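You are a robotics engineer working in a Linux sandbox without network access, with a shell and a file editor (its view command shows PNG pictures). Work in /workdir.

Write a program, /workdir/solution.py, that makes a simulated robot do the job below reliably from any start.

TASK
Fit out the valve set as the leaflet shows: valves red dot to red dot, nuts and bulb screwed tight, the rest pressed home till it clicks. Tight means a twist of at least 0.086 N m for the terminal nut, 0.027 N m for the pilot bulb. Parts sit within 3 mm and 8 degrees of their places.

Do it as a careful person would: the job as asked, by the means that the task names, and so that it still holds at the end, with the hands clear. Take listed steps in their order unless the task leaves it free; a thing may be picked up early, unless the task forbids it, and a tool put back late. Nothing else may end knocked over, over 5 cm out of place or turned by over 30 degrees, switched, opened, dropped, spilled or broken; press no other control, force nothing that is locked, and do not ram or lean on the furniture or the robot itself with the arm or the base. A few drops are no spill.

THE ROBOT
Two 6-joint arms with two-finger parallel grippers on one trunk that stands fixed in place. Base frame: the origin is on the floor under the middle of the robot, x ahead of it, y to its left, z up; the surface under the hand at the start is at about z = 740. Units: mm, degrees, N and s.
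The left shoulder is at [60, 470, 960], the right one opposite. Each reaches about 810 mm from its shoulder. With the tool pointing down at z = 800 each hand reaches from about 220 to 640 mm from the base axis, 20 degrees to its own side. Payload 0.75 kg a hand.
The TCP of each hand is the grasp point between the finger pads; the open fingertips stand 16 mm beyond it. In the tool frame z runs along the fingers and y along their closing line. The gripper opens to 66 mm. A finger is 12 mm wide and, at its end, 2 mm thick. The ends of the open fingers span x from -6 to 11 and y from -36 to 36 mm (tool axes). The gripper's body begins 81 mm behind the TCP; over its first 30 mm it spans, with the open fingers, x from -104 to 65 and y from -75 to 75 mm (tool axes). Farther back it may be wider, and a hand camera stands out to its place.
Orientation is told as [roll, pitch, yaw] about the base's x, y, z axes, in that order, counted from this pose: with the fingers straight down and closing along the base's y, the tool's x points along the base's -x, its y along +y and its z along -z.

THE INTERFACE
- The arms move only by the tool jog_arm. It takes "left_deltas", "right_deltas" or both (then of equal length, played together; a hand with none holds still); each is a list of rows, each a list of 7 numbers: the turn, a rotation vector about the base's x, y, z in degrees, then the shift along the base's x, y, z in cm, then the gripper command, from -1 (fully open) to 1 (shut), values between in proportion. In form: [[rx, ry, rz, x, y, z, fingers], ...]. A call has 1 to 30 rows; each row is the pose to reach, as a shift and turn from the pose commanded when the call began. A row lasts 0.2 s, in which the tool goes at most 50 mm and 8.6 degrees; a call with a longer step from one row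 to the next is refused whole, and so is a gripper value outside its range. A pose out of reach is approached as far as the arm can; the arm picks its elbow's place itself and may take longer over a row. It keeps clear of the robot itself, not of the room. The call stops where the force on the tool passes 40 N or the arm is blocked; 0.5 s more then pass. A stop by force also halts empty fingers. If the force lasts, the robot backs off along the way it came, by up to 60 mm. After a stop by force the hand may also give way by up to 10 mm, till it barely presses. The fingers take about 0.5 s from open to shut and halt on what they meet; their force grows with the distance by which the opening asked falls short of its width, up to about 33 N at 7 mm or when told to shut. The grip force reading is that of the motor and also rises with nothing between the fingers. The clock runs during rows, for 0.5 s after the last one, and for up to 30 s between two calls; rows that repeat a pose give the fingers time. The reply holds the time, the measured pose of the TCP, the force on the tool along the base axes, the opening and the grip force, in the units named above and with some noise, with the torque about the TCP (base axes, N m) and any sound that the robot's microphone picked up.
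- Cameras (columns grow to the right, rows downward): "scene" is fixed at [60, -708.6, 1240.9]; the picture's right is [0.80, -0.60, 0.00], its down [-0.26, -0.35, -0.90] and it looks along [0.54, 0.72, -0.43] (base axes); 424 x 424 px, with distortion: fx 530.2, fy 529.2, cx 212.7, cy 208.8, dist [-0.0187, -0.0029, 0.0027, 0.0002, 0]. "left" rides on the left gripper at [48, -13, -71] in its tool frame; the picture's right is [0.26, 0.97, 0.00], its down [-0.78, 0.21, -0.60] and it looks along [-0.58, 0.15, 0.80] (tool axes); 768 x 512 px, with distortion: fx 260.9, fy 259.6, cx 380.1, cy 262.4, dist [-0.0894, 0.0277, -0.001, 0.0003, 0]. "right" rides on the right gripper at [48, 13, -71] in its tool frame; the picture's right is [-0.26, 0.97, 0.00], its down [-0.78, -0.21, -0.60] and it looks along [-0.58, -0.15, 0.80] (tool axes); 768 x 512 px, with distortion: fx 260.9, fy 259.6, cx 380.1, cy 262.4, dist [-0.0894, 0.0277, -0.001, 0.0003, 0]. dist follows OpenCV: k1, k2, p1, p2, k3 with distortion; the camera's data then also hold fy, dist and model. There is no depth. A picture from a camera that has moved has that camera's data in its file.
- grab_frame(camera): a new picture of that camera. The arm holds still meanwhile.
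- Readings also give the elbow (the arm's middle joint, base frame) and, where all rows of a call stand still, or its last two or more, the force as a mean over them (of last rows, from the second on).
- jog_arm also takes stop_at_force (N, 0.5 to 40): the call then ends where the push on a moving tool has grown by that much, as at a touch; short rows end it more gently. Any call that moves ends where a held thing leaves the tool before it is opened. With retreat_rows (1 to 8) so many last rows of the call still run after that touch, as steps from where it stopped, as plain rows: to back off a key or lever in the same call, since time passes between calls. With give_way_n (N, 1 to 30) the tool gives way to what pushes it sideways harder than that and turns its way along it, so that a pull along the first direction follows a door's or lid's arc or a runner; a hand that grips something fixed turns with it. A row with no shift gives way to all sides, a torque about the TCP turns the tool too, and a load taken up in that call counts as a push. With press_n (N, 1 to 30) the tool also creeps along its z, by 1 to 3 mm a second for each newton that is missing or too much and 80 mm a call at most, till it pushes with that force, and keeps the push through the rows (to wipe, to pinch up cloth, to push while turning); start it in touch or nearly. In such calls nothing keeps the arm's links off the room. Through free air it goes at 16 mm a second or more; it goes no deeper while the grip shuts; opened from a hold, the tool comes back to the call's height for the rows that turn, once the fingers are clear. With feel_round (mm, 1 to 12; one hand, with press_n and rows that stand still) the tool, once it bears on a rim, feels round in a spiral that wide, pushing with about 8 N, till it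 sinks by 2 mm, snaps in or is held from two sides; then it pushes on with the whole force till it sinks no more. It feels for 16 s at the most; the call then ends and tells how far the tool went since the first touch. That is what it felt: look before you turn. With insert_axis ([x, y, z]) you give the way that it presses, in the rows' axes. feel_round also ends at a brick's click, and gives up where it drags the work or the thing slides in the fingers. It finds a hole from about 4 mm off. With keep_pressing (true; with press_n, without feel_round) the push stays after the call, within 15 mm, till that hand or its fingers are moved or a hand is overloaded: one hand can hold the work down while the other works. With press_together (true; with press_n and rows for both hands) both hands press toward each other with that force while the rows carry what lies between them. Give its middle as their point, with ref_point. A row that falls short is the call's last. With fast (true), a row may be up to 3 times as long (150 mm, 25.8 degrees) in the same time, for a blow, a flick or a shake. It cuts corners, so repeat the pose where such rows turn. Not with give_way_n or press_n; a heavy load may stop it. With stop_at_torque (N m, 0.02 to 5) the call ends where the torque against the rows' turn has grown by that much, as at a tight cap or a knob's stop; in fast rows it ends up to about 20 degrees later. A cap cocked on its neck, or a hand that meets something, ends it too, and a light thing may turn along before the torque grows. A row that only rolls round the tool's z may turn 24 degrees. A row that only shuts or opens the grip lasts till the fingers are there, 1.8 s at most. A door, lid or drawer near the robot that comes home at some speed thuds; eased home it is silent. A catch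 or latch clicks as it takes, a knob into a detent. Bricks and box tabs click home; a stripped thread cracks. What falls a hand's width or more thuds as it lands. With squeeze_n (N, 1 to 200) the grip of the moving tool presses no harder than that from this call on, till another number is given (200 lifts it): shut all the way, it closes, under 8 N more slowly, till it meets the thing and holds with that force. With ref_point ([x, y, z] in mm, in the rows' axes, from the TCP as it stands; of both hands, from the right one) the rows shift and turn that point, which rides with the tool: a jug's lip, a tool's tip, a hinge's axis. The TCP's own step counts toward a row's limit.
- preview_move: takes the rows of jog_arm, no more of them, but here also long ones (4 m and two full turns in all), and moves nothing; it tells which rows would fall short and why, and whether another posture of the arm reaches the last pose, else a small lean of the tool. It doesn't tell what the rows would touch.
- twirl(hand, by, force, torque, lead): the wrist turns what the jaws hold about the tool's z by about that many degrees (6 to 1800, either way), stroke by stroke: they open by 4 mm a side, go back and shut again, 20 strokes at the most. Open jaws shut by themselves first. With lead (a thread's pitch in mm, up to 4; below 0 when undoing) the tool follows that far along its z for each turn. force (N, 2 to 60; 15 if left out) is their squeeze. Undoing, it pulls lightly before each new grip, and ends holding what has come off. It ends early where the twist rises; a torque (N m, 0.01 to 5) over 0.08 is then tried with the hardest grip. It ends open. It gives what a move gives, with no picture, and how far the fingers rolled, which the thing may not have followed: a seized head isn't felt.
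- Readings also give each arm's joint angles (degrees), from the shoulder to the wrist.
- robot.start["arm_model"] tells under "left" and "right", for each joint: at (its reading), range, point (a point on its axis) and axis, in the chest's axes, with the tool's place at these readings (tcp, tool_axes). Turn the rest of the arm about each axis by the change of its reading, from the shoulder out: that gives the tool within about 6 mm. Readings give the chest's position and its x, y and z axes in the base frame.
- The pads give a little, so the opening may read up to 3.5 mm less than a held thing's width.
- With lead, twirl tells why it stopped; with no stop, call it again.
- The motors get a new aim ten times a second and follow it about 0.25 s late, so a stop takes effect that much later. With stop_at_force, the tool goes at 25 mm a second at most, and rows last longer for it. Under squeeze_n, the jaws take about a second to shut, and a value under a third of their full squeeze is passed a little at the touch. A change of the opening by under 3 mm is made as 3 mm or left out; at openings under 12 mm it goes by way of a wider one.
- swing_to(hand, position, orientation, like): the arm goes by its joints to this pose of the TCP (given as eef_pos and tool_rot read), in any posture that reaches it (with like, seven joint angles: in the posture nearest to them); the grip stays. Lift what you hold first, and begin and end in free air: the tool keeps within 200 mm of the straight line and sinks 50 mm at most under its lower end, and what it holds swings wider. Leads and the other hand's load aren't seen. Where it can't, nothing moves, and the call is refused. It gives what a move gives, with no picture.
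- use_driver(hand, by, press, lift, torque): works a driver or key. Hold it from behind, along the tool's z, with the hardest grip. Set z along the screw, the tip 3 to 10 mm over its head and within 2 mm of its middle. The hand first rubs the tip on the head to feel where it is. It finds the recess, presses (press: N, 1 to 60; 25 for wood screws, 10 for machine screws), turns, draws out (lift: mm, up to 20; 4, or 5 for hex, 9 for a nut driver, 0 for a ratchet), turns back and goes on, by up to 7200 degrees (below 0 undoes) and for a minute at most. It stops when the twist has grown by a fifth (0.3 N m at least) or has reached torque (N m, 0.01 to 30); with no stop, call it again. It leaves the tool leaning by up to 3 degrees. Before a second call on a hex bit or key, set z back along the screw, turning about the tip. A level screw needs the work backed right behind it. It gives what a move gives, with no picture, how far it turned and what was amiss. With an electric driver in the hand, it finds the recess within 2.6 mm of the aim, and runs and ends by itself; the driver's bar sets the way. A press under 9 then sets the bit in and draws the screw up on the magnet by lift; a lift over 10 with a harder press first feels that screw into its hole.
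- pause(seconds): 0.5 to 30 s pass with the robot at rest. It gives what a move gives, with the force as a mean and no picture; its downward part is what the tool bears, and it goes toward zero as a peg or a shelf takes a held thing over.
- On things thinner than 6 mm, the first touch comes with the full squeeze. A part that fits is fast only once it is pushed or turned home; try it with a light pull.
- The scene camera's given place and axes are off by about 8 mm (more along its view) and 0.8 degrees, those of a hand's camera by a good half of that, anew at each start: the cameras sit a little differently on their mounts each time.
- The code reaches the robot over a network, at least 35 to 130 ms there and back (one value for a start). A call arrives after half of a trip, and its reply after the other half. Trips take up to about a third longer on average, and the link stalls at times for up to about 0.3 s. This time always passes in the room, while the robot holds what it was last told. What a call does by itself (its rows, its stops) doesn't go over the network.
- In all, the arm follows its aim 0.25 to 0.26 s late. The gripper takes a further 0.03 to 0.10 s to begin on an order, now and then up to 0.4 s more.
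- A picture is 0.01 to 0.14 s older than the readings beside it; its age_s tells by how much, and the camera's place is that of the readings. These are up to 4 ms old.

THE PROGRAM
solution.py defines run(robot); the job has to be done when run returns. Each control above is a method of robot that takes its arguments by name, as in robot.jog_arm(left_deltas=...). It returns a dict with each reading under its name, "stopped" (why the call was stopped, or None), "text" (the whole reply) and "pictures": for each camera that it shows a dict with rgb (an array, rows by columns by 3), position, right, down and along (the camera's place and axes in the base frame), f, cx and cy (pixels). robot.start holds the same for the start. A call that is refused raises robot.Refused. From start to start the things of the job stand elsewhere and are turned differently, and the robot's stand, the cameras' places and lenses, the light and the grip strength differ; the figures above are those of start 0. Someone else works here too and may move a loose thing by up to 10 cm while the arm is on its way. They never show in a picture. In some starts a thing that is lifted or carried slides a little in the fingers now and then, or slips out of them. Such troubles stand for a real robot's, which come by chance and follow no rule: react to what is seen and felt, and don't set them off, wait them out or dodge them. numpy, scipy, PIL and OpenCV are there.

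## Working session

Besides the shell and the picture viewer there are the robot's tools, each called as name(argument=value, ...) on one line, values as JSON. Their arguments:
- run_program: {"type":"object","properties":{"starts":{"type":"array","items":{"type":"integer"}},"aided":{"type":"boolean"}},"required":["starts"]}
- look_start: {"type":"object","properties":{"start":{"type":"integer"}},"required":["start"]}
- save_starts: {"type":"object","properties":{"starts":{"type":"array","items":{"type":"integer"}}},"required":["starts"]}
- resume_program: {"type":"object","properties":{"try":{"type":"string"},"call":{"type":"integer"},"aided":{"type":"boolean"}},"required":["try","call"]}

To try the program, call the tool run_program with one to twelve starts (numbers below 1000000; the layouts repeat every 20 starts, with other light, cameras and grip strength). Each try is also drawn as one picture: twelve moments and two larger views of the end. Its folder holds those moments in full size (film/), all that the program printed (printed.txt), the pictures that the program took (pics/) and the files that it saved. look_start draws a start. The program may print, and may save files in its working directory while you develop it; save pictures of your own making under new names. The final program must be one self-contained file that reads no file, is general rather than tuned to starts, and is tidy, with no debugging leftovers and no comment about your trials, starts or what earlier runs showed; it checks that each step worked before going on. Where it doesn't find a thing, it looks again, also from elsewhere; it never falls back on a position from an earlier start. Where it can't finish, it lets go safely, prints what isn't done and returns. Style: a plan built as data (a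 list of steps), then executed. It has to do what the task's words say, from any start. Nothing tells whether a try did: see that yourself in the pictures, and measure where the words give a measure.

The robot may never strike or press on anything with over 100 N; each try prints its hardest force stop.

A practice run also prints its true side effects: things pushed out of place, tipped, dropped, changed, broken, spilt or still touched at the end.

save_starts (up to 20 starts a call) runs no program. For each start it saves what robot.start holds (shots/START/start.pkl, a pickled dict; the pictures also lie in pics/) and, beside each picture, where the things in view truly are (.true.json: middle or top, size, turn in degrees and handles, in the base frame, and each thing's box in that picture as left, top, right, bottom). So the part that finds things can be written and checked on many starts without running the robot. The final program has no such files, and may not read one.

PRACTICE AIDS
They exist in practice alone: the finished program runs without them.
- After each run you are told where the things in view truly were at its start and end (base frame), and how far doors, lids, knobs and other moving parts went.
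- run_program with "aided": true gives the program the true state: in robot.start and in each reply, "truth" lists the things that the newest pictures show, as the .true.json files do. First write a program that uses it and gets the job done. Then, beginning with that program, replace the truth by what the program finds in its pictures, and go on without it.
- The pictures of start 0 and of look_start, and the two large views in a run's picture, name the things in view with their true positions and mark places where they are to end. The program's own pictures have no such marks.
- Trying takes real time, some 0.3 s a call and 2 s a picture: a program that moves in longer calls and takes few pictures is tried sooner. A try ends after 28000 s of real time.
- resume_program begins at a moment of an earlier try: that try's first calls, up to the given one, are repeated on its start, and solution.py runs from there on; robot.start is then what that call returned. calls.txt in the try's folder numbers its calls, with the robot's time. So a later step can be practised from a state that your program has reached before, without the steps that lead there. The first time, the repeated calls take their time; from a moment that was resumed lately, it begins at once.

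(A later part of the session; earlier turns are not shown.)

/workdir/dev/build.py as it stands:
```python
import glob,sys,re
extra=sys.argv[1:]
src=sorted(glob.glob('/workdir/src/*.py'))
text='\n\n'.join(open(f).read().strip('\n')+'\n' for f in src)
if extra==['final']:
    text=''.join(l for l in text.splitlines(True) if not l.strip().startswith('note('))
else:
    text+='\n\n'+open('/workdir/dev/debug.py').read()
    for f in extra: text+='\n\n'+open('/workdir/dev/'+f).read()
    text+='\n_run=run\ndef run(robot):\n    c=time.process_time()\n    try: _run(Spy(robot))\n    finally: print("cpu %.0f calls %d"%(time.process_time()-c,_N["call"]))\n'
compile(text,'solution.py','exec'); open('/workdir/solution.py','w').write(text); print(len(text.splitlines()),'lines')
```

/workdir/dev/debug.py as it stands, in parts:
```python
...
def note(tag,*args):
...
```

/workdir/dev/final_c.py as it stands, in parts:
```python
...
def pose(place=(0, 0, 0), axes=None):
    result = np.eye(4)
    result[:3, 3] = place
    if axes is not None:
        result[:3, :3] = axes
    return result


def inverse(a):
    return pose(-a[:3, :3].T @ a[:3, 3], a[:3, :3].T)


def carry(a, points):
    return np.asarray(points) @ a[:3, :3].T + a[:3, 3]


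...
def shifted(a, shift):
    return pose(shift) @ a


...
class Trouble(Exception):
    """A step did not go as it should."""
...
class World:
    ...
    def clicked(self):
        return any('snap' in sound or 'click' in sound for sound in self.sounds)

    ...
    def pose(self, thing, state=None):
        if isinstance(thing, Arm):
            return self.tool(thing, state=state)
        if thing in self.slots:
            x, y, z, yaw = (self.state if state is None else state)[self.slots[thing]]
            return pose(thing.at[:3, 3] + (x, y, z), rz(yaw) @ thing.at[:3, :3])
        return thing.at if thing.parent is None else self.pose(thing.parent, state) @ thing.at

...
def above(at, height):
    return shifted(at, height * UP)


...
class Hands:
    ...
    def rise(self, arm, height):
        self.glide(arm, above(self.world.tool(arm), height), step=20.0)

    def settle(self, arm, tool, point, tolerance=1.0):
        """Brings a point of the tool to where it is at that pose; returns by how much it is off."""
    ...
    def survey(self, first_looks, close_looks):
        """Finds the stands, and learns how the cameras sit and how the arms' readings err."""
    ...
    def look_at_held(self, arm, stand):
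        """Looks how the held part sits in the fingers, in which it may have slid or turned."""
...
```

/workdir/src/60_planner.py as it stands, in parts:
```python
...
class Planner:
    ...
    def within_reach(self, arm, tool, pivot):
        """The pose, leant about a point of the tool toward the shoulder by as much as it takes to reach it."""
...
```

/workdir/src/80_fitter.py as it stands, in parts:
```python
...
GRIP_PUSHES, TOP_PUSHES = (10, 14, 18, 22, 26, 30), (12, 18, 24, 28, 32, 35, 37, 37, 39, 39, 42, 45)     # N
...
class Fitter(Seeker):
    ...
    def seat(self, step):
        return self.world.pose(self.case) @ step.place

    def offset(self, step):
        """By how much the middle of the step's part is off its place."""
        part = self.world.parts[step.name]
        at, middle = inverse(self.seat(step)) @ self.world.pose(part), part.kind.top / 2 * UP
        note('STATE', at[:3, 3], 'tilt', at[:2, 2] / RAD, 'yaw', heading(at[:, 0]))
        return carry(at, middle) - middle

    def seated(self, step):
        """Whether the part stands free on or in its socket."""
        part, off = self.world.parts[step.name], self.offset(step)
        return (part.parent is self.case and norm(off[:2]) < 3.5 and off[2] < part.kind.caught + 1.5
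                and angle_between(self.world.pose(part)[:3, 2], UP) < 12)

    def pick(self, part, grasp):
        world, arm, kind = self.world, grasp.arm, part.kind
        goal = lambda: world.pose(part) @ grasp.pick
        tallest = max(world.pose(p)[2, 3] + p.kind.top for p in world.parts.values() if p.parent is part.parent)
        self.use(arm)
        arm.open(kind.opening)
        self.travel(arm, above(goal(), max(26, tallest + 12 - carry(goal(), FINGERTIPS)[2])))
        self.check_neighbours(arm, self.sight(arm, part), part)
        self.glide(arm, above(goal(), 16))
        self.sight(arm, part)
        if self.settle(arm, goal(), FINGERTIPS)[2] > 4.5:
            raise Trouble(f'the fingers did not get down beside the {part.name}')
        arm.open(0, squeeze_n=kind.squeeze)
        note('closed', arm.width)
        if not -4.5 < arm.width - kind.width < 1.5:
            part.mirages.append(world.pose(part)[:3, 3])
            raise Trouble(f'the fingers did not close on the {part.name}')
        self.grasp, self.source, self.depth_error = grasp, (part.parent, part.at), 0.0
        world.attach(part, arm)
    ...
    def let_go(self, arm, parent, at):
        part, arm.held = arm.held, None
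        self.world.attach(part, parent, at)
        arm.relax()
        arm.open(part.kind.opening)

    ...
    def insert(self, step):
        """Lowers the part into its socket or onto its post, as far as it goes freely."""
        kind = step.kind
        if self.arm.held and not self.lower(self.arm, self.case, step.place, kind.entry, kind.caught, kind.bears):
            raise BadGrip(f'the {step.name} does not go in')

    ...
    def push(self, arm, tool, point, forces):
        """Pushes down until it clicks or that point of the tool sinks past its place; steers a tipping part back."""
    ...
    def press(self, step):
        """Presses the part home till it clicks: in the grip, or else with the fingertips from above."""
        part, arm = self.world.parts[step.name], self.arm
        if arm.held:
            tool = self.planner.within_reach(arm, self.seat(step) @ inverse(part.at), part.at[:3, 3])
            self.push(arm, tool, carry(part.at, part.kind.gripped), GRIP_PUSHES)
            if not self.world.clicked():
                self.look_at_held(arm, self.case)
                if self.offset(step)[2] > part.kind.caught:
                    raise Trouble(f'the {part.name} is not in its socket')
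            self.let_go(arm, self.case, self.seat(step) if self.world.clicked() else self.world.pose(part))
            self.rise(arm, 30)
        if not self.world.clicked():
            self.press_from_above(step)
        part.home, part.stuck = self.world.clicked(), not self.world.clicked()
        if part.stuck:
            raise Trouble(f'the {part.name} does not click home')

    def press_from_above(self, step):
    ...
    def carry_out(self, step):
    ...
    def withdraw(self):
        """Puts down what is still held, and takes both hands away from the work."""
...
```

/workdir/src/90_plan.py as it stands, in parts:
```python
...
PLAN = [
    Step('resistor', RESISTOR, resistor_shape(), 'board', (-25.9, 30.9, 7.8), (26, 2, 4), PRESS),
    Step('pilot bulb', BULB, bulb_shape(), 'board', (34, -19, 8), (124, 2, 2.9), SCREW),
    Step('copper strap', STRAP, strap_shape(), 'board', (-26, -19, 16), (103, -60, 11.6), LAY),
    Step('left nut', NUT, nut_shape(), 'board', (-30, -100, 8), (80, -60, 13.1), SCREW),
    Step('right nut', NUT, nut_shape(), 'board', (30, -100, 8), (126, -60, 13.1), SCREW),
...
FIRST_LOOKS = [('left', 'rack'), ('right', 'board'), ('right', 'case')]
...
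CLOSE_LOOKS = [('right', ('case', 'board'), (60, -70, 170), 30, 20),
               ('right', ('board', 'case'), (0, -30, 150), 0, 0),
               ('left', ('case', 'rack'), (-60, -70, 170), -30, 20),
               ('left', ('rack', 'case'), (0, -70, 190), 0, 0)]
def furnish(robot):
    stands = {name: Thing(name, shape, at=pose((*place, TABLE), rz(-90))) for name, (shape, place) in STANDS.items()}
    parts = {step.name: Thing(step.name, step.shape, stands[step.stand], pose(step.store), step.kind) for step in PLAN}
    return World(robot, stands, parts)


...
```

run_program(starts=[804,805,809,516,319,713])

```text
start 804: the program ran to its end; ended at 115 s after 85 calls; force stops 0; side effects: none; picture: runs/043_start804/film.png
truly, at the start (base frame, mm): valve set case middle [483.0, -5.0, 777.0], turned -97.0 degrees; copper strap middle [559.0, -269.0, 760.0], turned -78.0 degrees; silvered valve middle [527.0, 233.0, 791.0], turned -74.0 degrees; silvered valve middle [650.0, 269.0, 791.0], turned -74.0 degrees; silvered valve middle [466.0, 215.0, 791.0], turned -74.0 degrees; blue valve middle [589.0, 251.0, 791.0], turned -74.0 degrees; red coil middle [614.0, 318.0, 787.0], turned -74.0 degrees; green coil middle [470.0, 277.0, 787.0], turned -74.0 degrees; yellow coil middle [542.0, 298.0, 787.0], turned -74.0 degrees; plug-in condenser middle [620.0, -315.0, 773.0], turned -78.0 degrees; resistor cartridge middle [608.0, -259.0, 754.0], turned -78.0 degrees; tuning wheel middle [670.0, -241.0, 758.0], turned -78.0 degrees; tuning wheel middle [682.0, -300.0, 758.0], turned -78.0 degrees; small knob middle [519.0, -273.0, 756.0], turned -78.0 degrees; small knob middle [532.0, -332.0, 756.0], turned -78.0 degrees; terminal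 nut middle [479.0, -281.0, 753.0], turned -78.0 degrees
truly, at the end (base frame, mm): valve set case middle [483.0, -5.0, 777.0], turned -97.0 degrees; copper strap middle [559.0, -269.0, 760.0], turned -78.0 degrees; silvered valve middle [527.0, 233.0, 791.0], turned -74.0 degrees; silvered valve middle [650.0, 269.0, 791.0], turned -74.0 degrees; silvered valve middle [466.0, 215.0, 791.0], turned -74.0 degrees; blue valve middle [589.0, 251.0, 791.0], turned -74.0 degrees; red coil middle [614.0, 318.0, 787.0], turned -74.0 degrees; green coil middle [470.0, 277.0, 787.0], turned -74.0 degrees; yellow coil middle [542.0, 298.0, 787.0], turned -74.0 degrees; plug-in condenser middle [620.0, -315.0, 773.0], turned -78.0 degrees; resistor cartridge middle [481.0, -33.0, 802.0], turned -97.0 degrees; tuning wheel middle [670.0, -241.0, 758.0], turned -78.0 degrees; tuning wheel middle [682.0, -300.0, 758.0], turned -78.0 degrees; small knob middle [519.0, -273.0, 756.0], turned -78.0 degrees; small knob middle [532.0, -332.0, 756.0], turned -78.0 degrees; terminal nut middle [479.0, -281.0, 753.0], turned -78.0 degrees
cpu 26 calls 85

start 805: the program ran to its end; ended at 122 s after 84 calls; force stops 0; side effects: none; picture: runs/043_start805/film.png
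truly, at the start (base frame, mm): valve set case middle [501.0, 2.0, 777.0], turned -90.0 degrees; copper strap middle [574.0, -264.0, 760.0], turned -92.0 degrees; silvered valve middle [464.0, 279.0, 791.0], turned -111.0 degrees; silvered valve middle [584.0, 234.0, 791.0], turned -111.0 degrees; silvered valve middle [404.0, 302.0, 791.0], turned -111.0 degrees; blue valve middle [524.0, 257.0, 791.0], turned -111.0 degrees; red coil middle [585.0, 296.0, 787.0], turned -111.0 degrees; green coil middle [445.0, 349.0, 787.0], turned -111.0 degrees; yellow coil middle [515.0, 322.0, 787.0], turned -111.0 degrees; plug-in condenser middle [622.0, -324.0, 773.0], turned -92.0 degrees; resistor cartridge middle [623.0, -266.0, 754.0], turned -92.0 degrees; tuning wheel middle [688.0, -264.0, 758.0], turned -92.0 degrees; tuning wheel middle [686.0, -324.0, 758.0], turned -92.0 degrees; small knob middle [534.0, -259.0, 756.0], turned -92.0 degrees; small knob middle [532.0, -319.0, 756.0], turned -92.0 degrees; terminal nut middle [493.0, -258.0, 753.0], turned -92.0 degrees
truly, at the end (base frame, mm): valve set case middle [501.0, 2.0, 777.0], turned -90.0 degrees; copper strap middle [574.0, -264.0, 760.0], turned -92.0 degrees; silvered valve middle [464.0, 279.0, 791.0], turned -111.0 degrees; silvered valve middle [584.0, 234.0, 791.0], turned -111.0 degrees; silvered valve middle [404.0, 302.0, 791.0], turned -111.0 degrees; blue valve middle [524.0, 257.0, 791.0], turned -111.0 degrees; red coil middle [585.0, 296.0, 787.0], turned -111.0 degrees; green coil middle [445.0, 349.0, 787.0], turned -111.0 degrees; yellow coil middle [515.0, 322.0, 787.0], turned -111.0 degrees; plug-in condenser middle [622.0, -324.0, 773.0], turned -92.0 degrees; resistor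 cartridge middle [503.0, -23.0, 802.0], turned 90.0 degrees; tuning wheel middle [688.0, -264.0, 758.0], turned -92.0 degrees; tuning wheel middle [686.0, -324.0, 758.0], turned -92.0 degrees; small knob middle [534.0, -259.0, 756.0], turned -92.0 degrees; small knob middle [532.0, -319.0, 756.0], turned -92.0 degrees; terminal nut middle [493.0, -258.0, 753.0], turned -92.0 degrees
resistor: the resistor does not stand as it did
   at call 42
cpu 28 calls 83

start 809: the program ran to its end; ended at 97 s after 72 calls; force stops 0; side effects: none; picture: runs/043_start809/film.png
truly, at the start (base frame, mm): valve set case middle [498.0, -2.0, 777.0], turned -87.0 degrees; copper strap middle [526.0, -263.0, 760.0], turned -114.0 degrees; silvered valve middle [492.0, 274.0, 791.0], turned -99.0 degrees; silvered valve middle [618.0, 253.0, 791.0], turned -99.0 degrees; silvered valve middle [428.0, 284.0, 791.0], turned -99.0 degrees; blue valve middle [555.0, 263.0, 791.0], turned -99.0 degrees; red coil middle [606.0, 314.0, 787.0], turned -99.0 degrees; green coil middle [458.0, 338.0, 787.0], turned -99.0 degrees; yellow coil middle [532.0, 326.0, 787.0], turned -99.0 degrees; plug-in condenser middle [548.0, -337.0, 773.0], turned -114.0 degrees; resistor cartridge middle [571.0, -284.0, 754.0], turned -114.0 degrees; tuning wheel middle [632.0, -306.0, 758.0], turned -114.0 degrees; tuning wheel middle [607.0, -361.0, 758.0], turned -114.0 degrees; small knob middle [491.0, -243.0, 756.0], turned -114.0 degrees; small knob middle [467.0, -298.0, 756.0], turned -114.0 degrees; terminal nut middle [454.0, -226.0, 753.0], turned -114.0 degrees
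truly, at the end (base frame, mm): valve set case middle [498.0, -2.0, 777.0], turned -87.0 degrees; copper strap middle [525.0, -263.0, 760.0], turned -114.0 degrees; silvered valve middle [492.0, 274.0, 791.0], turned -99.0 degrees; silvered valve middle [618.0, 253.0, 791.0], turned -99.0 degrees; silvered valve middle [428.0, 284.0, 791.0], turned -99.0 degrees; green coil middle [458.0, 338.0, 787.0], turned -99.0 degrees; yellow coil middle [532.0, 326.0, 787.0], turned -99.0 degrees; plug-in condenser middle [547.0, -337.0, 773.0], turned -114.0 degrees; resistor cartridge middle [501.0, -28.0, 802.0], turned -87.0 degrees; tuning wheel middle [631.0, -306.0, 758.0], turned -114.0 degrees; tuning wheel middle [606.0, -361.0, 758.0], turned -114.0 degrees; small knob middle [491.0, -243.0, 756.0], turned -114.0 degrees; small knob middle [466.0, -298.0, 756.0], turned -114.0 degrees; terminal nut middle [453.0, -227.0, 753.0], turned -114.0 degrees; terminal nut middle [429.0, -281.0, 753.0], turned -114.0 degrees; pilot bulb middle [501.0, -318.0, 764.0], turned -114.0 degrees
cpu 23 calls 72

start 516: the program ran to its end; ended at 122 s after 87 calls; force stops 0; side effects: none; picture: runs/043_start516/film.png
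truly, at the start (base frame, mm): valve set case middle [506.0, -10.0, 777.0], turned -95.0 degrees; copper strap middle [525.0, -243.0, 760.0], turned -82.0 degrees; silvered valve middle [483.0, 224.0, 791.0], turned -92.0 degrees; silvered valve middle [611.0, 219.0, 791.0], turned -92.0 degrees; silvered valve middle [419.0, 226.0, 791.0], turned -92.0 degrees; blue valve middle [547.0, 222.0, 791.0], turned -92.0 degrees; red coil middle [592.0, 278.0, 787.0], turned -92.0 degrees; green coil middle [442.0, 283.0, 787.0], turned -92.0 degrees; yellow coil middle [517.0, 281.0, 787.0], turned -92.0 degrees; plug-in condenser middle [582.0, -294.0, 773.0], turned -82.0 degrees; resistor cartridge middle [574.0, -236.0, 754.0], turned -82.0 degrees; tuning wheel middle [637.0, -224.0, 758.0], turned -82.0 degrees; tuning wheel middle [646.0, -283.0, 758.0], turned -82.0 degrees; small knob middle [485.0, -244.0, 756.0], turned -82.0 degrees; small knob middle [493.0, -304.0, 756.0], turned -82.0 degrees; terminal nut middle [444.0, -250.0, 753.0], turned -82.0 degrees
truly, at the end (base frame, mm): valve set case middle [506.0, -10.0, 777.0], turned -95.0 degrees; copper strap middle [525.0, -243.0, 760.0], turned -82.0 degrees; silvered valve middle [483.0, 224.0, 791.0], turned -92.0 degrees; silvered valve middle [611.0, 219.0, 791.0], turned -92.0 degrees; silvered valve middle [419.0, 226.0, 791.0], turned -92.0 degrees; blue valve middle [547.0, 222.0, 791.0], turned -92.0 degrees; red coil middle [592.0, 278.0, 787.0], turned -92.0 degrees; green coil middle [442.0, 283.0, 787.0], turned -92.0 degrees; yellow coil middle [517.0, 281.0, 787.0], turned -92.0 degrees; plug-in condenser middle [582.0, -294.0, 773.0], turned -82.0 degrees; resistor cartridge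 middle [506.0, -38.0, 802.0], turned -95.0 degrees; tuning wheel middle [637.0, -224.0, 758.0], turned -82.0 degrees; tuning wheel middle [645.0, -283.0, 758.0], turned -82.0 degrees; small knob middle [485.0, -245.0, 756.0], turned -82.0 degrees; small knob middle [493.0, -304.0, 756.0], turned -82.0 degrees; terminal nut middle [444.0, -250.0, 753.0], turned -82.0 degrees
cpu 28 calls 87

start 319: the program ran to its end; ended at 111 s after 86 calls; force stops 0; side effects: none; picture: runs/043_start319/film.png
truly, at the start (base frame, mm): valve set case middle [489.0, 5.0, 777.0], turned -88.0 degrees; copper strap middle [472.0, -248.0, 760.0], turned -77.0 degrees; silvered valve middle [493.0, 260.0, 791.0], turned -92.0 degrees; silvered valve middle [621.0, 256.0, 791.0], turned -92.0 degrees; silvered valve middle [429.0, 262.0, 791.0], turned -92.0 degrees; blue valve middle [557.0, 258.0, 791.0], turned -92.0 degrees; red coil middle [602.0, 315.0, 787.0], turned -92.0 degrees; green coil middle [452.0, 319.0, 787.0], turned -92.0 degrees; yellow coil middle [527.0, 317.0, 787.0], turned -92.0 degrees; plug-in condenser middle [533.0, -293.0, 773.0], turned -77.0 degrees; resistor cartridge middle [520.0, -237.0, 754.0], turned -77.0 degrees; tuning wheel middle [582.0, -219.0, 758.0], turned -77.0 degrees; tuning wheel middle [595.0, -277.0, 758.0], turned -77.0 degrees; small knob middle [432.0, -252.0, 756.0], turned -77.0 degrees; small knob middle [445.0, -311.0, 756.0], turned -77.0 degrees; terminal nut middle [392.0, -261.0, 753.0], turned -77.0 degrees
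truly, at the end (base frame, mm): valve set case middle [489.0, 5.0, 777.0], turned -88.0 degrees; copper strap middle [471.0, -248.0, 760.0], turned -77.0 degrees; silvered valve middle [493.0, 260.0, 791.0], turned -92.0 degrees; silvered valve middle [621.0, 256.0, 791.0], turned -92.0 degrees; silvered valve middle [429.0, 262.0, 791.0], turned -92.0 degrees; blue valve middle [557.0, 258.0, 791.0], turned -92.0 degrees; red coil middle [602.0, 315.0, 787.0], turned -92.0 degrees; green coil middle [452.0, 319.0, 787.0], turned -92.0 degrees; yellow coil middle [527.0, 317.0, 787.0], turned -92.0 degrees; plug-in condenser middle [532.0, -293.0, 773.0], turned -77.0 degrees; resistor cartridge middle [492.0, -22.0, 802.0], turned -88.0 degrees; tuning wheel middle [581.0, -219.0, 758.0], turned -77.0 degrees; tuning wheel middle [595.0, -277.0, 758.0], turned -77.0 degrees; small knob middle [431.0, -253.0, 756.0], turned -77.0 degrees; small knob middle [444.0, -311.0, 756.0], turned -77.0 degrees; terminal nut middle [391.0, -262.0, 753.0], turned -77.0 degrees
cpu 25 calls 86

start 713: the program ran to its end; ended at 100 s after 70 calls; force stops 0; side effects: none; picture: runs/043_start713/film.png
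truly, at the start (base frame, mm): valve set case middle [524.0, 8.0, 777.0], turned -87.0 degrees; copper strap middle [447.0, -240.0, 760.0], turned -99.0 degrees; silvered valve middle [399.0, 235.0, 791.0], turned -91.0 degrees; silvered valve middle [527.0, 233.0, 791.0], turned -91.0 degrees; silvered valve middle [335.0, 235.0, 791.0], turned -91.0 degrees; blue valve middle [463.0, 234.0, 791.0], turned -91.0 degrees; red coil middle [506.0, 292.0, 787.0], turned -91.0 degrees; green coil middle [356.0, 293.0, 787.0], turned -91.0 degrees; yellow coil middle [431.0, 292.0, 787.0], turned -91.0 degrees; plug-in condenser middle [488.0, -305.0, 773.0], turned -99.0 degrees; resistor cartridge middle [496.0, -248.0, 754.0], turned -99.0 degrees; tuning wheel middle [560.0, -253.0, 758.0], turned -99.0 degrees; tuning wheel middle [551.0, -313.0, 758.0], turned -99.0 degrees; small knob middle [408.0, -230.0, 756.0], turned -99.0 degrees; small knob middle [399.0, -290.0, 756.0], turned -99.0 degrees; terminal nut middle [368.0, -224.0, 753.0], turned -99.0 degrees
truly, at the end (base frame, mm): valve set case middle [524.0, 8.0, 777.0], turned -87.0 degrees; copper strap middle [446.0, -241.0, 760.0], turned -99.0 degrees; silvered valve middle [399.0, 235.0, 791.0], turned -91.0 degrees; silvered valve middle [527.0, 233.0, 791.0], turned -91.0 degrees; silvered valve middle [335.0, 235.0, 791.0], turned -91.0 degrees; blue valve middle [463.0, 234.0, 791.0], turned -91.0 degrees; red coil middle [506.0, 292.0, 787.0], turned -91.0 degrees; green coil middle [356.0, 293.0, 787.0], turned -91.0 degrees; yellow coil middle [431.0, 292.0, 787.0], turned -91.0 degrees; plug-in condenser middle [487.0, -306.0, 773.0], turned -99.0 degrees; resistor cartridge middle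 [527.0, -17.0, 802.0], turned -87.0 degrees; tuning wheel middle [559.0, -254.0, 758.0], turned -99.0 degrees; tuning wheel middle [550.0, -313.0, 758.0], turned -99.0 degrees; small knob middle [407.0, -231.0, 756.0], turned -99.0 degrees; small knob middle [398.0, -290.0, 756.0], turned -99.0 degrees; terminal nut middle [366.0, -225.0, 753.0], turned -99.0 degrees
cpu 26 calls 70
```

```bash
cd /workdir; for r in runs/043_* runs/041_*; do echo -n "$r "; sed -n '/===== resistor/,/===== pilot/p' $r/log.txt | grep -E "SEATED" | tail -1 | cut -c1-100; done; sed -n '/===== resistor/,$p' runs/043_start804/log.txt | grep -E "grasp|via|closed|held|FOOT|push|SEATED|snap" | cut -c1-150
```

```text
runs/043_start319   [83] SEATED [ 1.26 -0.37  0.21  0.31 -0.94 -1.57]
runs/043_start516   [84] SEATED [ 1.69 -0.27  0.09  0.97 -0.99 -1.35]
runs/043_start713   [67] SEATED [-0.09  0.16 -0.54 -0.03  0.35 -0.03]
runs/043_start804   [82] SEATED [ 2.95 -0.29  0.2   0.34 -1.7  -1.83]
runs/043_start805   [80] SEATED [-0.55 -0.03  0.06  0.01  0.7  -0.27]
runs/043_start809   [69] SEATED [ 0.35  0.07 -0.31 -0.02  0.32 -0.31]
runs/041_start800   [60] SEATED [-0.86 -0.04  0.02  1.46 -0.13  0.22]
runs/041_start801   [59] SEATED [-1.17 -0.29  0.17  1.08  0.9   1.61]
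runs/041_start802   [46] SEATED [-0.67  0.14  0.15 -0.03 -1.15  0.18]
runs/041_start803   [45] SEATED [ 1.16  0.47 -0.04 -0.1   0.37 -0.55]
runs/041_start804   [44] SEATED [ 0.14  0.44 -0.29 -0.09 -0.34 -0.48]
runs/041_start805   [46] SEATED [-0.53  0.22 -0.29 -0.05 -0.32  0.75]
runs/041_start806   [60] SEATED [-1.08 -0.24  0.17  1.16  0.98  1.8 ]
runs/041_start807   [59] SEATED [-1.6   0.13 -0.14  0.26 -0.37 -0.57]
runs/041_start808   [43] SEATED [-0.61 -0.03  0.38  0.01 -0.77  0.33]
runs/041_start809   [59] SEATED [-1.53  0.01 -0.11  0.14  0.28  0.59]
runs/041_start810   [60] SEATED [-1.25 -0.08  0.1   0.23  0.2   1.24]
runs/041_start811   [82] SEATED [-0.12  0.22 -0.04 -0.05 -0.53 -0.54]
  [16] via table right 6.87
  [25] closed 40.90
  [27] held 0 depth 1.58 change [-1.11 -0.16 -0.48  0.31  0.83  0.34]
  [31] held 0 depth 1.52 change [ 0.04  0.03  0.03  0.01 -0.02 -0.15]
  [33] held 0 depth 1.46 change [ 0.06  0.03  0.04 -0.39 -0.06 -0.07]
  [34] FOOT 6.50 [-0.18  0.14  6.29] probe [0. 0.] drift [0. 0. 0.]
  [35] FOOT 3.00 [-0.14  1.09  3.29] probe [0. 0.] drift [-0.11  0.09  0.  ]
  [36] FOOT -1.50 [-0.13  0.32 -0.02] probe [0. 0.] drift [-0.19  0.74  0.  ]
  [39] grasp left 5.97 40.00 0
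  [47] closed 40.90
  [49] held 0 depth 0.22 change [-0.31 -0.3  -0.03  1.41  0.14  0.78]
  [53] held 0 depth -0.06 change [ 0.05 -0.01  0.01  0.6  -0.01  0.26]
  [55] held 0 depth -0.15 change [-0.08  0.01 -0.05  0.54  0.04  0.25]
  [56] FOOT 11.50 [-0.5   1.11  9.61] probe [0. 0.] drift [0. 0. 0.]
  [57] FOOT 8.00 [-1.74  0.26  6.71] probe [0. 0.] drift [-0.3   0.66  0.  ]
  [58] FOOT 4.50 [-1.05 -1.54  6.16] probe [0. 0.] drift [-1.34  0.82  0.  ]
  [59] FOOT 1.00 [-0.91 -1.68  6.02] probe [0. 0.] drift [-1.34  0.82  0.  ]
  [59] push 10 6.02 [-0.9  -1.74] steer [0. 0.] [-12.   14.9   8.3]
  [60] push 14 3.92 [-1.24 -2.72] steer [0.1  0.52] [ 0.7 -3.8 12.5]
  [61] push 18 3.92 [-1.14 -2.53] steer [0.37 1.53] [ 3.4 -5.7 15.6]
  [62] push 22 3.93 [-1.04 -2.46] steer [0.59 2.44] [-1.3  0.4 19.2]
  [63] push 26 3.85 [-0.94 -2.38] steer [0.76 3.33] [-2.6  0.6 21.6]
  [64] push 30 3.85 [-0.84 -2.27] steer [0.83 3.91] [ 1.5 -7.1 25. ]
  [65] pushed [-0.74 -2.28  3.76]
  [67] held 0 depth 0.25 change [-0.12  0.12 -0.06  0.69 -0.09  0.68]
  [73] SEATED [ 2.89 -0.27  3.02  0.36 -0.13 -2.63]
  [78] push 12 3.95 [-0.83 -3.08] steer [0. 0.] [-4.7  7.6  4.3]
79 jog_a l3 t107.6 [485.1, -17.1, 819.5] F [1.9, -6.0, 12.2] T [0.09, -0.08, 0.01] w 16.5 0.0   ['heard: snap']
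  [79] push 18 1.74 [-1.25 -2.54] steer [0.06 1.19] [ 1.9 -6.  12.2]
  [79] pushed [-1.25 -2.54  1.74]
  [82] SEATED [ 2.95 -0.29  0.2   0.34 -1.7  -1.83]
```

```bash
cd /workdir; for r in runs/043_* runs/041_* runs/039_* runs/040_* runs/02[0-7]_*; do [ -f $r/log.txt ] || continue; sed -n '/===== resistor/,/===== pilot/p' $r/log.txt | awk -v r=$r '/pushed/{p=1; if(!P)P=$0} p&&/STATE/&&!S{S=$0} /SEATED/{E=$0} END{if(E){sub(/.*pushed/,"",P); sub(/.*STATE/,"",S); sub(/tilt.*/,"",S); sub(/.*SEATED/,"",E); print r, P, S, substr(E,1,20)}}'; done
```

```text
runs/043_start319  [ 0.18 -1.65  2.78]  [ 1.12 -0.23  3.82]   [ 1.26 -0.37  0.21 
runs/043_start516  [ 0.79 -0.18  4.4 ]  [1.42 0.25 3.73]   [ 1.69 -0.27  0.09 
runs/043_start713  [-0.03 -0.34 -0.91]   [-0.09  0.16 -0.54 
runs/043_start804  [-0.74 -2.28  3.76]  [ 2.64 -0.23  2.97]   [ 2.95 -0.29  0.2  
runs/043_start805  [ 0.26 -0.3  -0.57]   [-0.55 -0.03  0.06 
runs/043_start809  [ 0.45  0.06 -0.5 ]   [ 0.35  0.07 -0.31 
runs/041_start800  [1.2  0.22 1.92]  [-0.7   0.61  1.87]   [-0.86 -0.04  0.02 
runs/041_start801  [0.63 1.12 3.29]  [-0.99  0.27  3.6 ]   [-1.17 -0.29  0.17 
runs/041_start802  [0.36 1.   0.42]   [-0.67  0.14  0.15 
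runs/041_start803  [ 0.18 -0.96 -0.18]   [ 1.16  0.47 -0.04 
runs/041_start804  [0.06 0.17 0.19]   [ 0.14  0.44 -0.29 
runs/041_start805  [-0.06  0.58 -0.49]   [-0.53  0.22 -0.29 
runs/041_start806  [0.36 1.24 1.1 ]  [-1.05  0.28  1.75]   [-1.08 -0.24  0.17 
runs/041_start807  [-0.15  1.11  3.74]  [-1.55 -0.44  4.03]   [-1.6   0.13 -0.14 
runs/041_start808  [ 0.65  0.55 -0.07]   [-0.61 -0.03  0.38 
runs/041_start809  [0.14 1.19 0.9 ]  [-1.35  0.14  1.26]   [-1.53  0.01 -0.11 
runs/041_start810  [0.17 0.57 1.6 ]  [-1.09  0.15  1.39]   [-1.25 -0.08  0.1  
runs/041_start811  [-0.17  1.69  2.11]  [-1.37 -0.27  3.09]   [-0.12  0.22 -0.04 
runs/039_start704  [0.35 1.01 2.16]  [-1.05  0.1   2.29]   [-1.13 -0.12  0.47 
runs/039_start705  [-0.24  0.47  1.02]   [-0.26  0.22 -0.03 
runs/039_start707  [ 0.53 -0.26  0.04]   [ 0.09 -0.03  0.21 
runs/039_start709  [0.23 1.8  2.64]  [-1.92  0.09  2.78]   [-2.11 -0.22  0.28 
runs/039_start710  [-0.27  0.33  0.21]   [-0.31  0.26 -0.19 
runs/039_start722  [0.64 1.03 0.74]   [-0.91 -0.25  0.96 
runs/040_start704  [0.24 0.58 0.38]   [-0.13  0.15  0.28 
runs/040_start705  [ 0.14  0.7  -0.17]   [ 0.02  0.49 -0.51 
runs/040_start707  [ 0.48 -0.18  0.14]   [-0.18 -0.1   0.28 
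runs/040_start709  [0.19 0.7  0.33]   [-0.36  0.27  0.18 
runs/040_start710  [-0.32 -0.77 -0.4 ]   [ 0.2   0.24 -0.31 
runs/040_start722  [ 0.62  0.54 -1.25]   [-0.1  -0.03 -0.09 
runs/021_start304  [0.46 0.52 0.27]   [-0.35  0.17 -0.04 
runs/021_start311  [ 0.55  0.25 -0.5 ]   [ 0.23  0.33 -0.18 
runs/021_start318  [0.73 1.38 4.  ]  [-2.    0.49  3.7 ]   [-1.97  0.36 -0.57 
runs/022_start304  [0.16 1.67 1.31]  [-1.56 -0.47  1.52]   [-1.52 -0.19  1.17 
runs/022_start311  [0.7  0.85 2.42]  [-0.61  0.35  3.31]   [-0.52  0.23 -0.23 
runs/022_start318  [ 1.36 -0.15 -1.  ]   [-0.67  0.29 -0.51 
runs/022_start319  [ 0.56 -0.57  0.56]   [ 0.24  0.52 -0.02 
runs/023_start400  [1.21 0.33 2.62]  [-0.94  0.83  2.85]   [-1.15 -0.05  0.09 
runs/023_start401  [0.69 1.05 0.02]   [-0.74  0.25  0.07 
runs/023_start402  [ 0.32  0.84 -0.3 ]   [-0.84  0.1  -0.14 
runs/023_start403  [-0.1   0.92 -0.15]   [-0.32  0.07  0.45 
runs/023_start406  [ 0.31  0.34 -0.53]   [-0.17 -0.02  0.21 
runs/023_start408  [ 0.87  0.17 -1.02]   [-0.4   0.2  -0.22 
runs/023_start409  [-0.76  0.8   1.12]   [-0.67 -0.22  0.58 
runs/023_start411  [ 0.37  0.22 -0.01]   [ 0.16  0.02  0.52 
runs/023_start414  [0.48 0.31 0.45]   [-0.57 -0.01  0.35 
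runs/023_start417  [ 0.49 -0.41  0.15]   [ 0.41  0.05  0.41 
runs/023_start418  [ 0.49 -1.07  0.74]   [ 0.98  0.46 -0.29 
runs/023_start419  [ 0.52 -0.45  0.05]   [ 0.2   0.47 -0.33 
```

```bash
cd /workdir; python - <<'E'
import sys; sys.path.insert(0,'/workdir/dev'); from sub import *
sub('src/80_fitter.py','''        part, arm = self.world.parts[step.name], self.arm
        if arm.held:
            tool = self.planner.within_reach(arm, self.seat(step) @ inverse(part.at), part.at[:3, 3])
            self.push(arm, tool, carry(part.at, part.kind.gripped), GRIP_PUSHES)
            if not self.world.clicked():
                self.look_at_held(arm, self.case)
                if self.offset(step)[2] > part.kind.caught:
                    raise Trouble(f'the {part.name} is not in its socket')
            self.let_go(arm, self.case, self.seat(step) if self.world.clicked() else self.world.pose(part))
            self.rise(arm, 30)
        if not self.world.clicked():
            self.press_from_above(step)
        part.home, part.stuck = self.world.clicked(), not self.world.clicked()
        if part.stuck:
            raise Trouble(f'the {part.name} does not click home')
''','''        part = self.world.parts[step.name]
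        if self.arm.held:
            self.press_in_grip(step)
        if not self.world.clicked():
            self.press_from_above(step)
        part.home, part.stuck = self.world.clicked(), not self.world.clicked()
        if part.stuck:
            raise Trouble(f'the {part.name} does not click home')

    def press_in_grip(self, step):
        """Presses the held part down and lets go; one that has slid along its clips is lifted and pressed anew."""
        arm, part, kind = self.arm, self.arm.held, self.arm.held.kind
        for anew in range(3):
            tool = self.planner.within_reach(arm, self.seat(step) @ inverse(part.at), part.at[:3, 3])
            if anew:
                note('anew')
                self.settle(arm, above(tool, kind.entry + 2), part.at[:3, 3], 0.5)
            self.push(arm, tool, carry(part.at, kind.gripped), GRIP_PUSHES)
            if self.world.clicked():
                break
            self.look_at_held(arm, self.case)
            along, _, height = self.offset(step)
            if height > kind.caught:
                raise Trouble(f'the {part.name} is not in its socket')
            if not kind.rolls or abs(along) < 1.5:
                break
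        self.let_go(arm, self.case, self.seat(step) if self.world.clicked() else self.world.pose(part))
        self.rise(arm, 30)
''')
E
cat > dev/x_res2.py <<'E'
def run(robot):
    F=Fitter(furnish(robot),PLAN); F.survey(FIRST_LOOKS,CLOSE_LOOKS); P=F.planner; W=F.world
    low=F.lower
    F.lower=lambda arm,stand,place,*a: low(arm,stand,shifted(place,(-1.6,0,0)),*a)
    for st in PLAN[:1]:
        note('=====',st.name,F)
        try: F.carry_out(st)
        except Trouble as t: print('FAILED',st.name,t); break
    F.withdraw()
ATTEMPTS=4
E
python dev/build.py x_res2.py
```

```text
2255 lines
```

run_program(starts=[801,807,809,318])

```text
start 801: the program ran to its end; ended at 103 s after 80 calls; force stops 0; side effects: none; picture: runs/044_start801/film.png
truly, at the start (base frame, mm): valve set case middle [573.0, -6.0, 777.0], turned -91.0 degrees; copper strap middle [512.0, -256.0, 760.0], turned -80.0 degrees; silvered valve middle [560.0, 259.0, 791.0], turned -84.0 degrees; silvered valve middle [687.0, 273.0, 791.0], turned -84.0 degrees; silvered valve middle [496.0, 252.0, 791.0], turned -84.0 degrees; blue valve middle [623.0, 266.0, 791.0], turned -84.0 degrees; red coil middle [660.0, 328.0, 787.0], turned -84.0 degrees; green coil middle [511.0, 312.0, 787.0], turned -84.0 degrees; yellow coil middle [585.0, 320.0, 787.0], turned -84.0 degrees; plug-in condenser middle [571.0, -305.0, 773.0], turned -80.0 degrees; resistor cartridge middle [560.0, -248.0, 754.0], turned -80.0 degrees; tuning wheel middle [623.0, -234.0, 758.0], turned -80.0 degrees; tuning wheel middle [633.0, -293.0, 758.0], turned -80.0 degrees; small knob middle [471.0, -259.0, 756.0], turned -80.0 degrees; small knob middle [481.0, -318.0, 756.0], turned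 -80.0 degrees; terminal nut middle [431.0, -266.0, 753.0], turned -80.0 degrees
truly, at the end (base frame, mm): valve set case middle [573.0, -6.0, 777.0], turned -91.0 degrees; copper strap middle [511.0, -257.0, 760.0], turned -80.0 degrees; silvered valve middle [560.0, 259.0, 791.0], turned -84.0 degrees; silvered valve middle [687.0, 273.0, 791.0], turned -84.0 degrees; silvered valve middle [496.0, 252.0, 791.0], turned -84.0 degrees; blue valve middle [623.0, 266.0, 791.0], turned -84.0 degrees; red coil middle [660.0, 328.0, 787.0], turned -84.0 degrees; green coil middle [511.0, 312.0, 787.0], turned -84.0 degrees; yellow coil middle [585.0, 320.0, 787.0], turned -84.0 degrees; plug-in condenser middle [570.0, -306.0, 773.0], turned -80.0 degrees; resistor cartridge middle [574.0, -30.0, 802.0], turned -91.0 degrees; tuning wheel middle [622.0, -234.0, 758.0], turned -80.0 degrees; tuning wheel middle [632.0, -293.0, 758.0], turned -80.0 degrees; small knob middle [470.0, -260.0, 756.0], turned -80.0 degrees; small knob middle [480.0, -319.0, 756.0], turned -80.0 degrees; terminal nut middle [430.0, -266.0, 753.0], turned -80.0 degrees
cpu 20 calls 80

start 807: the program ran to its end; ended at 107 s after 82 calls; force stops 0; side effects: none; picture: runs/044_start807/film.png
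truly, at the start (base frame, mm): valve set case middle [562.0, 6.0, 777.0], turned -89.0 degrees; copper strap middle [523.0, -273.0, 760.0], turned -75.0 degrees; silvered valve middle [541.0, 249.0, 791.0], turned -66.0 degrees; silvered valve middle [658.0, 301.0, 791.0], turned -66.0 degrees; silvered valve middle [483.0, 222.0, 791.0], turned -66.0 degrees; blue valve middle [599.0, 275.0, 791.0], turned -66.0 degrees; red coil middle [615.0, 345.0, 787.0], turned -66.0 degrees; green coil middle [478.0, 284.0, 787.0], turned -66.0 degrees; yellow coil middle [546.0, 315.0, 787.0], turned -66.0 degrees; plug-in condenser middle [586.0, -315.0, 773.0], turned -75.0 degrees; resistor cartridge middle [571.0, -260.0, 754.0], turned -75.0 degrees; tuning wheel middle [632.0, -239.0, 758.0], turned -75.0 degrees; tuning wheel middle [648.0, -297.0, 758.0], turned -75.0 degrees; small knob middle [483.0, -279.0, 756.0], turned -75.0 degrees; small knob middle [499.0, -337.0, 756.0], turned -75.0 degrees; terminal nut middle [444.0, -290.0, 753.0], turned -75.0 degrees
truly, at the end (base frame, mm): valve set case middle [562.0, 6.0, 777.0], turned -89.0 degrees; copper strap middle [523.0, -273.0, 760.0], turned -75.0 degrees; silvered valve middle [541.0, 249.0, 791.0], turned -66.0 degrees; silvered valve middle [658.0, 301.0, 791.0], turned -66.0 degrees; silvered valve middle [483.0, 222.0, 791.0], turned -66.0 degrees; blue valve middle [599.0, 275.0, 791.0], turned -66.0 degrees; red coil middle [615.0, 345.0, 787.0], turned -66.0 degrees; green coil middle [478.0, 284.0, 787.0], turned -66.0 degrees; yellow coil middle [546.0, 315.0, 787.0], turned -66.0 degrees; plug-in condenser middle [586.0, -315.0, 773.0], turned -75.0 degrees; resistor cartridge middle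 [565.0, -21.0, 802.0], turned -89.0 degrees; tuning wheel middle [632.0, -239.0, 758.0], turned -75.0 degrees; tuning wheel middle [648.0, -297.0, 758.0], turned -75.0 degrees; small knob middle [483.0, -279.0, 756.0], turned -75.0 degrees; small knob middle [499.0, -337.0, 756.0], turned -75.0 degrees; terminal nut middle [444.0, -290.0, 753.0], turned -75.0 degrees
cpu 20 calls 82

start 809: the program ran to its end; ended at 93 s after 73 calls; force stops 0; side effects: none; picture: runs/044_start809/film.png
truly, at the start (base frame, mm): valve set case middle [498.0, -2.0, 777.0], turned -87.0 degrees; copper strap middle [526.0, -263.0, 760.0], turned -114.0 degrees; silvered valve middle [492.0, 274.0, 791.0], turned -99.0 degrees; silvered valve middle [618.0, 253.0, 791.0], turned -99.0 degrees; silvered valve middle [428.0, 284.0, 791.0], turned -99.0 degrees; blue valve middle [555.0, 263.0, 791.0], turned -99.0 degrees; red coil middle [606.0, 314.0, 787.0], turned -99.0 degrees; green coil middle [458.0, 338.0, 787.0], turned -99.0 degrees; yellow coil middle [532.0, 326.0, 787.0], turned -99.0 degrees; plug-in condenser middle [548.0, -337.0, 773.0], turned -114.0 degrees; resistor cartridge middle [571.0, -284.0, 754.0], turned -114.0 degrees; tuning wheel middle [632.0, -306.0, 758.0], turned -114.0 degrees; tuning wheel middle [607.0, -361.0, 758.0], turned -114.0 degrees; small knob middle [491.0, -243.0, 756.0], turned -114.0 degrees; small knob middle [467.0, -298.0, 756.0], turned -114.0 degrees; terminal nut middle [454.0, -226.0, 753.0], turned -114.0 degrees
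truly, at the end (base frame, mm): valve set case middle [498.0, -2.0, 777.0], turned -87.0 degrees; copper strap middle [526.0, -263.0, 760.0], turned -114.0 degrees; silvered valve middle [492.0, 274.0, 791.0], turned -99.0 degrees; silvered valve middle [618.0, 253.0, 791.0], turned -99.0 degrees; silvered valve middle [428.0, 284.0, 791.0], turned -99.0 degrees; blue valve middle [555.0, 263.0, 791.0], turned -99.0 degrees; red coil middle [606.0, 314.0, 787.0], turned -99.0 degrees; green coil middle [458.0, 338.0, 787.0], turned -99.0 degrees; yellow coil middle [532.0, 326.0, 787.0], turned -99.0 degrees; plug-in condenser middle [548.0, -337.0, 773.0], turned -114.0 degrees; resistor cartridge middle [501.0, -29.0, 803.0], turned -87.0 degrees; tuning wheel middle [632.0, -306.0, 758.0], turned -114.0 degrees; tuning wheel middle [607.0, -361.0, 758.0], turned -114.0 degrees; small knob middle [491.0, -243.0, 756.0], turned -114.0 degrees; small knob middle [467.0, -298.0, 756.0], turned -114.0 degrees; terminal nut middle [454.0, -226.0, 753.0], turned -114.0 degrees
cpu 21 calls 73

start 318: the program ran to its end; ended at 104 s after 84 calls; force stops 0; side effects: none; picture: runs/044_start318/film.png
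truly, at the start (base frame, mm): valve set case middle [492.0, -3.0, 777.0], turned -85.0 degrees; copper strap middle [543.0, -251.0, 760.0], turned -83.0 degrees; silvered valve middle [473.0, 222.0, 791.0], turned -86.0 degrees; silvered valve middle [601.0, 232.0, 791.0], turned -86.0 degrees; silvered valve middle [409.0, 217.0, 791.0], turned -86.0 degrees; blue valve middle [537.0, 227.0, 791.0], turned -86.0 degrees; red coil middle [575.0, 288.0, 787.0], turned -86.0 degrees; green coil middle [426.0, 276.0, 787.0], turned -86.0 degrees; yellow coil middle [500.0, 282.0, 787.0], turned -86.0 degrees; plug-in condenser middle [599.0, -303.0, 773.0], turned -83.0 degrees; resistor cartridge middle [592.0, -245.0, 754.0], turned -83.0 degrees; tuning wheel middle [655.0, -234.0, 758.0], turned -83.0 degrees; tuning wheel middle [662.0, -293.0, 758.0], turned -83.0 degrees; small knob middle [502.0, -252.0, 756.0], turned -83.0 degrees; small knob middle [510.0, -312.0, 756.0], turned -83.0 degrees; terminal nut middle [462.0, -257.0, 753.0], turned -83.0 degrees
truly, at the end (base frame, mm): valve set case middle [491.0, -4.0, 777.0], turned -86.0 degrees; copper strap middle [543.0, -251.0, 760.0], turned -83.0 degrees; silvered valve middle [473.0, 222.0, 791.0], turned -86.0 degrees; silvered valve middle [601.0, 232.0, 791.0], turned -86.0 degrees; silvered valve middle [409.0, 217.0, 791.0], turned -86.0 degrees; blue valve middle [537.0, 227.0, 791.0], turned -86.0 degrees; red coil middle [575.0, 288.0, 787.0], turned -86.0 degrees; green coil middle [426.0, 276.0, 787.0], turned -86.0 degrees; yellow coil middle [500.0, 282.0, 787.0], turned -86.0 degrees; plug-in condenser middle [599.0, -303.0, 773.0], turned -83.0 degrees; resistor cartridge middle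 [495.0, -28.0, 802.0], turned -86.0 degrees; tuning wheel middle [655.0, -234.0, 758.0], turned -83.0 degrees; tuning wheel middle [662.0, -293.0, 758.0], turned -83.0 degrees; small knob middle [502.0, -252.0, 756.0], turned -83.0 degrees; small knob middle [509.0, -311.0, 756.0], turned -83.0 degrees; terminal nut middle [462.0, -257.0, 753.0], turned -83.0 degrees
cpu 21 calls 84
```

```bash
cd /workdir; for r in runs/044_*; do echo $r; sed -n '/===== resistor/,$p' $r/log.txt | grep -E "anew|STATE|pushed|SEATED|snap|push 10" | cut -c1-120; done
```

```text
runs/044_start318
  [16] STATE [223.65  77.95 -48.21] tilt [0. 0.] yaw 2.19
  [37] push 10 4.93 [0.48 2.83] steer [0. 0.] [ -8.7 -10.1   7. ]
  [43] pushed [0.79 1.78 2.75]
  [45] STATE [-2.37  0.28  2.4 ] tilt [ 0.49 -0.14] yaw 0.67
  [45] anew
  [47] push 10 2.52 [-1.22  1.3 ] steer [0. 0.] [  5.1   7.4 -12. ]
  [53] pushed [-0.15  0.6   2.  ]
  [55] STATE [-2.22  0.28  2.15] tilt [ 0.03 -0.09] yaw 0.96
  [55] anew
  [57] push 10 2.51 [-0.28  1.86] steer [0. 0.] [  8.3  10.5 -12.7]
  [63] pushed [0.78 1.3  2.3 ]
  [65] STATE [-2.14  0.33  2.09] tilt [ 0.22 -0.36] yaw 0.69
  [71] SEATED [-2.26  0.1   2.27  0.68  0.09  1.24]
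78 jog_a r3 t97.0 [496.0, -27.7, 824.9] F [3.8, 6.4, 18.7] T [0.01, 0.09, -0.04] w 17.0 0.1   ['heard: snap']
  [78] pushed [-1.12  1.81 -0.43]
  [81] SEATED [-1.88  0.42 -0.38  0.61  0.42 -0.43]
runs/044_start801
  [16] STATE [216.43  -9.57 -48.68] tilt [0. 0.] yaw 10.77
  [36] push 10 6.09 [-0.64  3.23] steer [0. 0.] [-8.1 -7.5  6. ]
  [42] pushed [-0.38  2.52  2.3 ]
  [44] STATE [-2.69 -0.98  2.47] tilt [-0.69 -0.63] yaw 2.01
  [44] anew
  [46] push 10 3.51 [-1.99  2.05] steer [0. 0.] [-1.9 -4.4 -4.1]
  [52] pushed [-1.08  1.97  2.42]
  [54] STATE [-2.26 -1.1   2.48] tilt [-1.06 -0.48] yaw 1.76
  [54] anew
  [56] push 10 2.98 [-1.42  2.45] steer [0. 0.] [ 3.8  3.8 -8.5]
  [62] pushed [-0.42  1.91  2.45]
  [64] STATE [-2.11 -0.99  2.45] tilt [-1.3  -0.51] yaw 1.60
  [70] SEATED [-2.29 -0.95  2.73  0.39 -0.04  3.11]
74 jog_a r3 t96.0 [568.5, -43.0, 818.7] F [2.3, 4.9, 9.4] T [-0.03, -0.05, -0.09] w 17.0 0.0   ['heard: snap']
  [74] pushed [-3.91 -0.59 -1.89]
  [77] SEATED [-2.27 -0.53  0.36  0.27  1.24  2.42]
runs/044_start807
  [16] STATE [239.93   1.35 -48.57] tilt [0. 0.] yaw 14.13
  [36] push 10 5.07 [0.63 3.3 ] steer [0. 0.] [-5.8 -4.6  5.6]
  [42] pushed [0.81 2.06 3.13]
  [44] STATE [-2.67  0.33  3.23] tilt [-0.54 -0.49] yaw 0.32
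  [44] anew
  [46] push 10 6.82 [-0.76 -1.18] steer [0. 0.] [1.6 2.  1. ]
  [52] pushed [ 1.3  -2.18  1.44]
  [54] STATE [1.83 0.35 1.67] tilt [0.12 0.03] yaw -1.04
  [54] anew
  [56] push 10 1.93 [ 0.05 -1.74] steer [0. 0.] [ 6.   4.8 -8.3]
  [62] pushed [ 0.77 -2.34  1.32]
  [64] STATE [1.7  0.31 1.62] tilt [ 0.55 -0.12] yaw -0.93
  [70] SEATED [ 1.69  0.24  1.66  0.21  0.35 -1.28]
76 jog_a r3 t99.6 [559.0, -17.3, 827.0] F [-4.5, -5.9, 14.0] T [0.01, -0.08, 0.15] w 16.8 0.0   ['heard: snap']
  [76] pushed [ 0.69 -1.48  0.13]
  [79] SEATED [ 1.69  0.1  -0.12  0.24 -0.12 -0.17]
runs/044_start809
  [16] STATE [259.57  55.47 -48.54] tilt [0. 0.] yaw -27.56
  [37] push 10 4.73 [-0.01  1.75] steer [0. 0.] [-7.4 -8.   5.4]
  [43] pushed [-0.18  1.49  2.95]
  [45] STATE [-1.56  0.03  3.31] tilt [0.54 0.1 ] yaw 0.20
  [45] anew
  [47] push 10 8.15 [-0.39 -0.89] steer [0. 0.] [ 0.7  1.1 -2.5]
  [53] pushed [ 0.4  -1.29  0.56]
  [55] STATE [ 1.34 -0.01  1.22] tilt [-0.38  0.18] yaw -0.44
  [61] SEATED [ 1.49  0.29  0.85 -0.59 -0.85 -0.2 ]
67 jog_a r3 t85.9 [499.6, -23.8, 829.1] F [-4.4, -6.9, 21.0] T [-0.06, 0.05, 0.0] w 17.0 0.2   ['heard: snap']
  [67] pushed [ 0.27 -1.39  0.83]
  [70] SEATED [ 1.34  0.08  0.86 -0.55 -0.18  0.56]
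```

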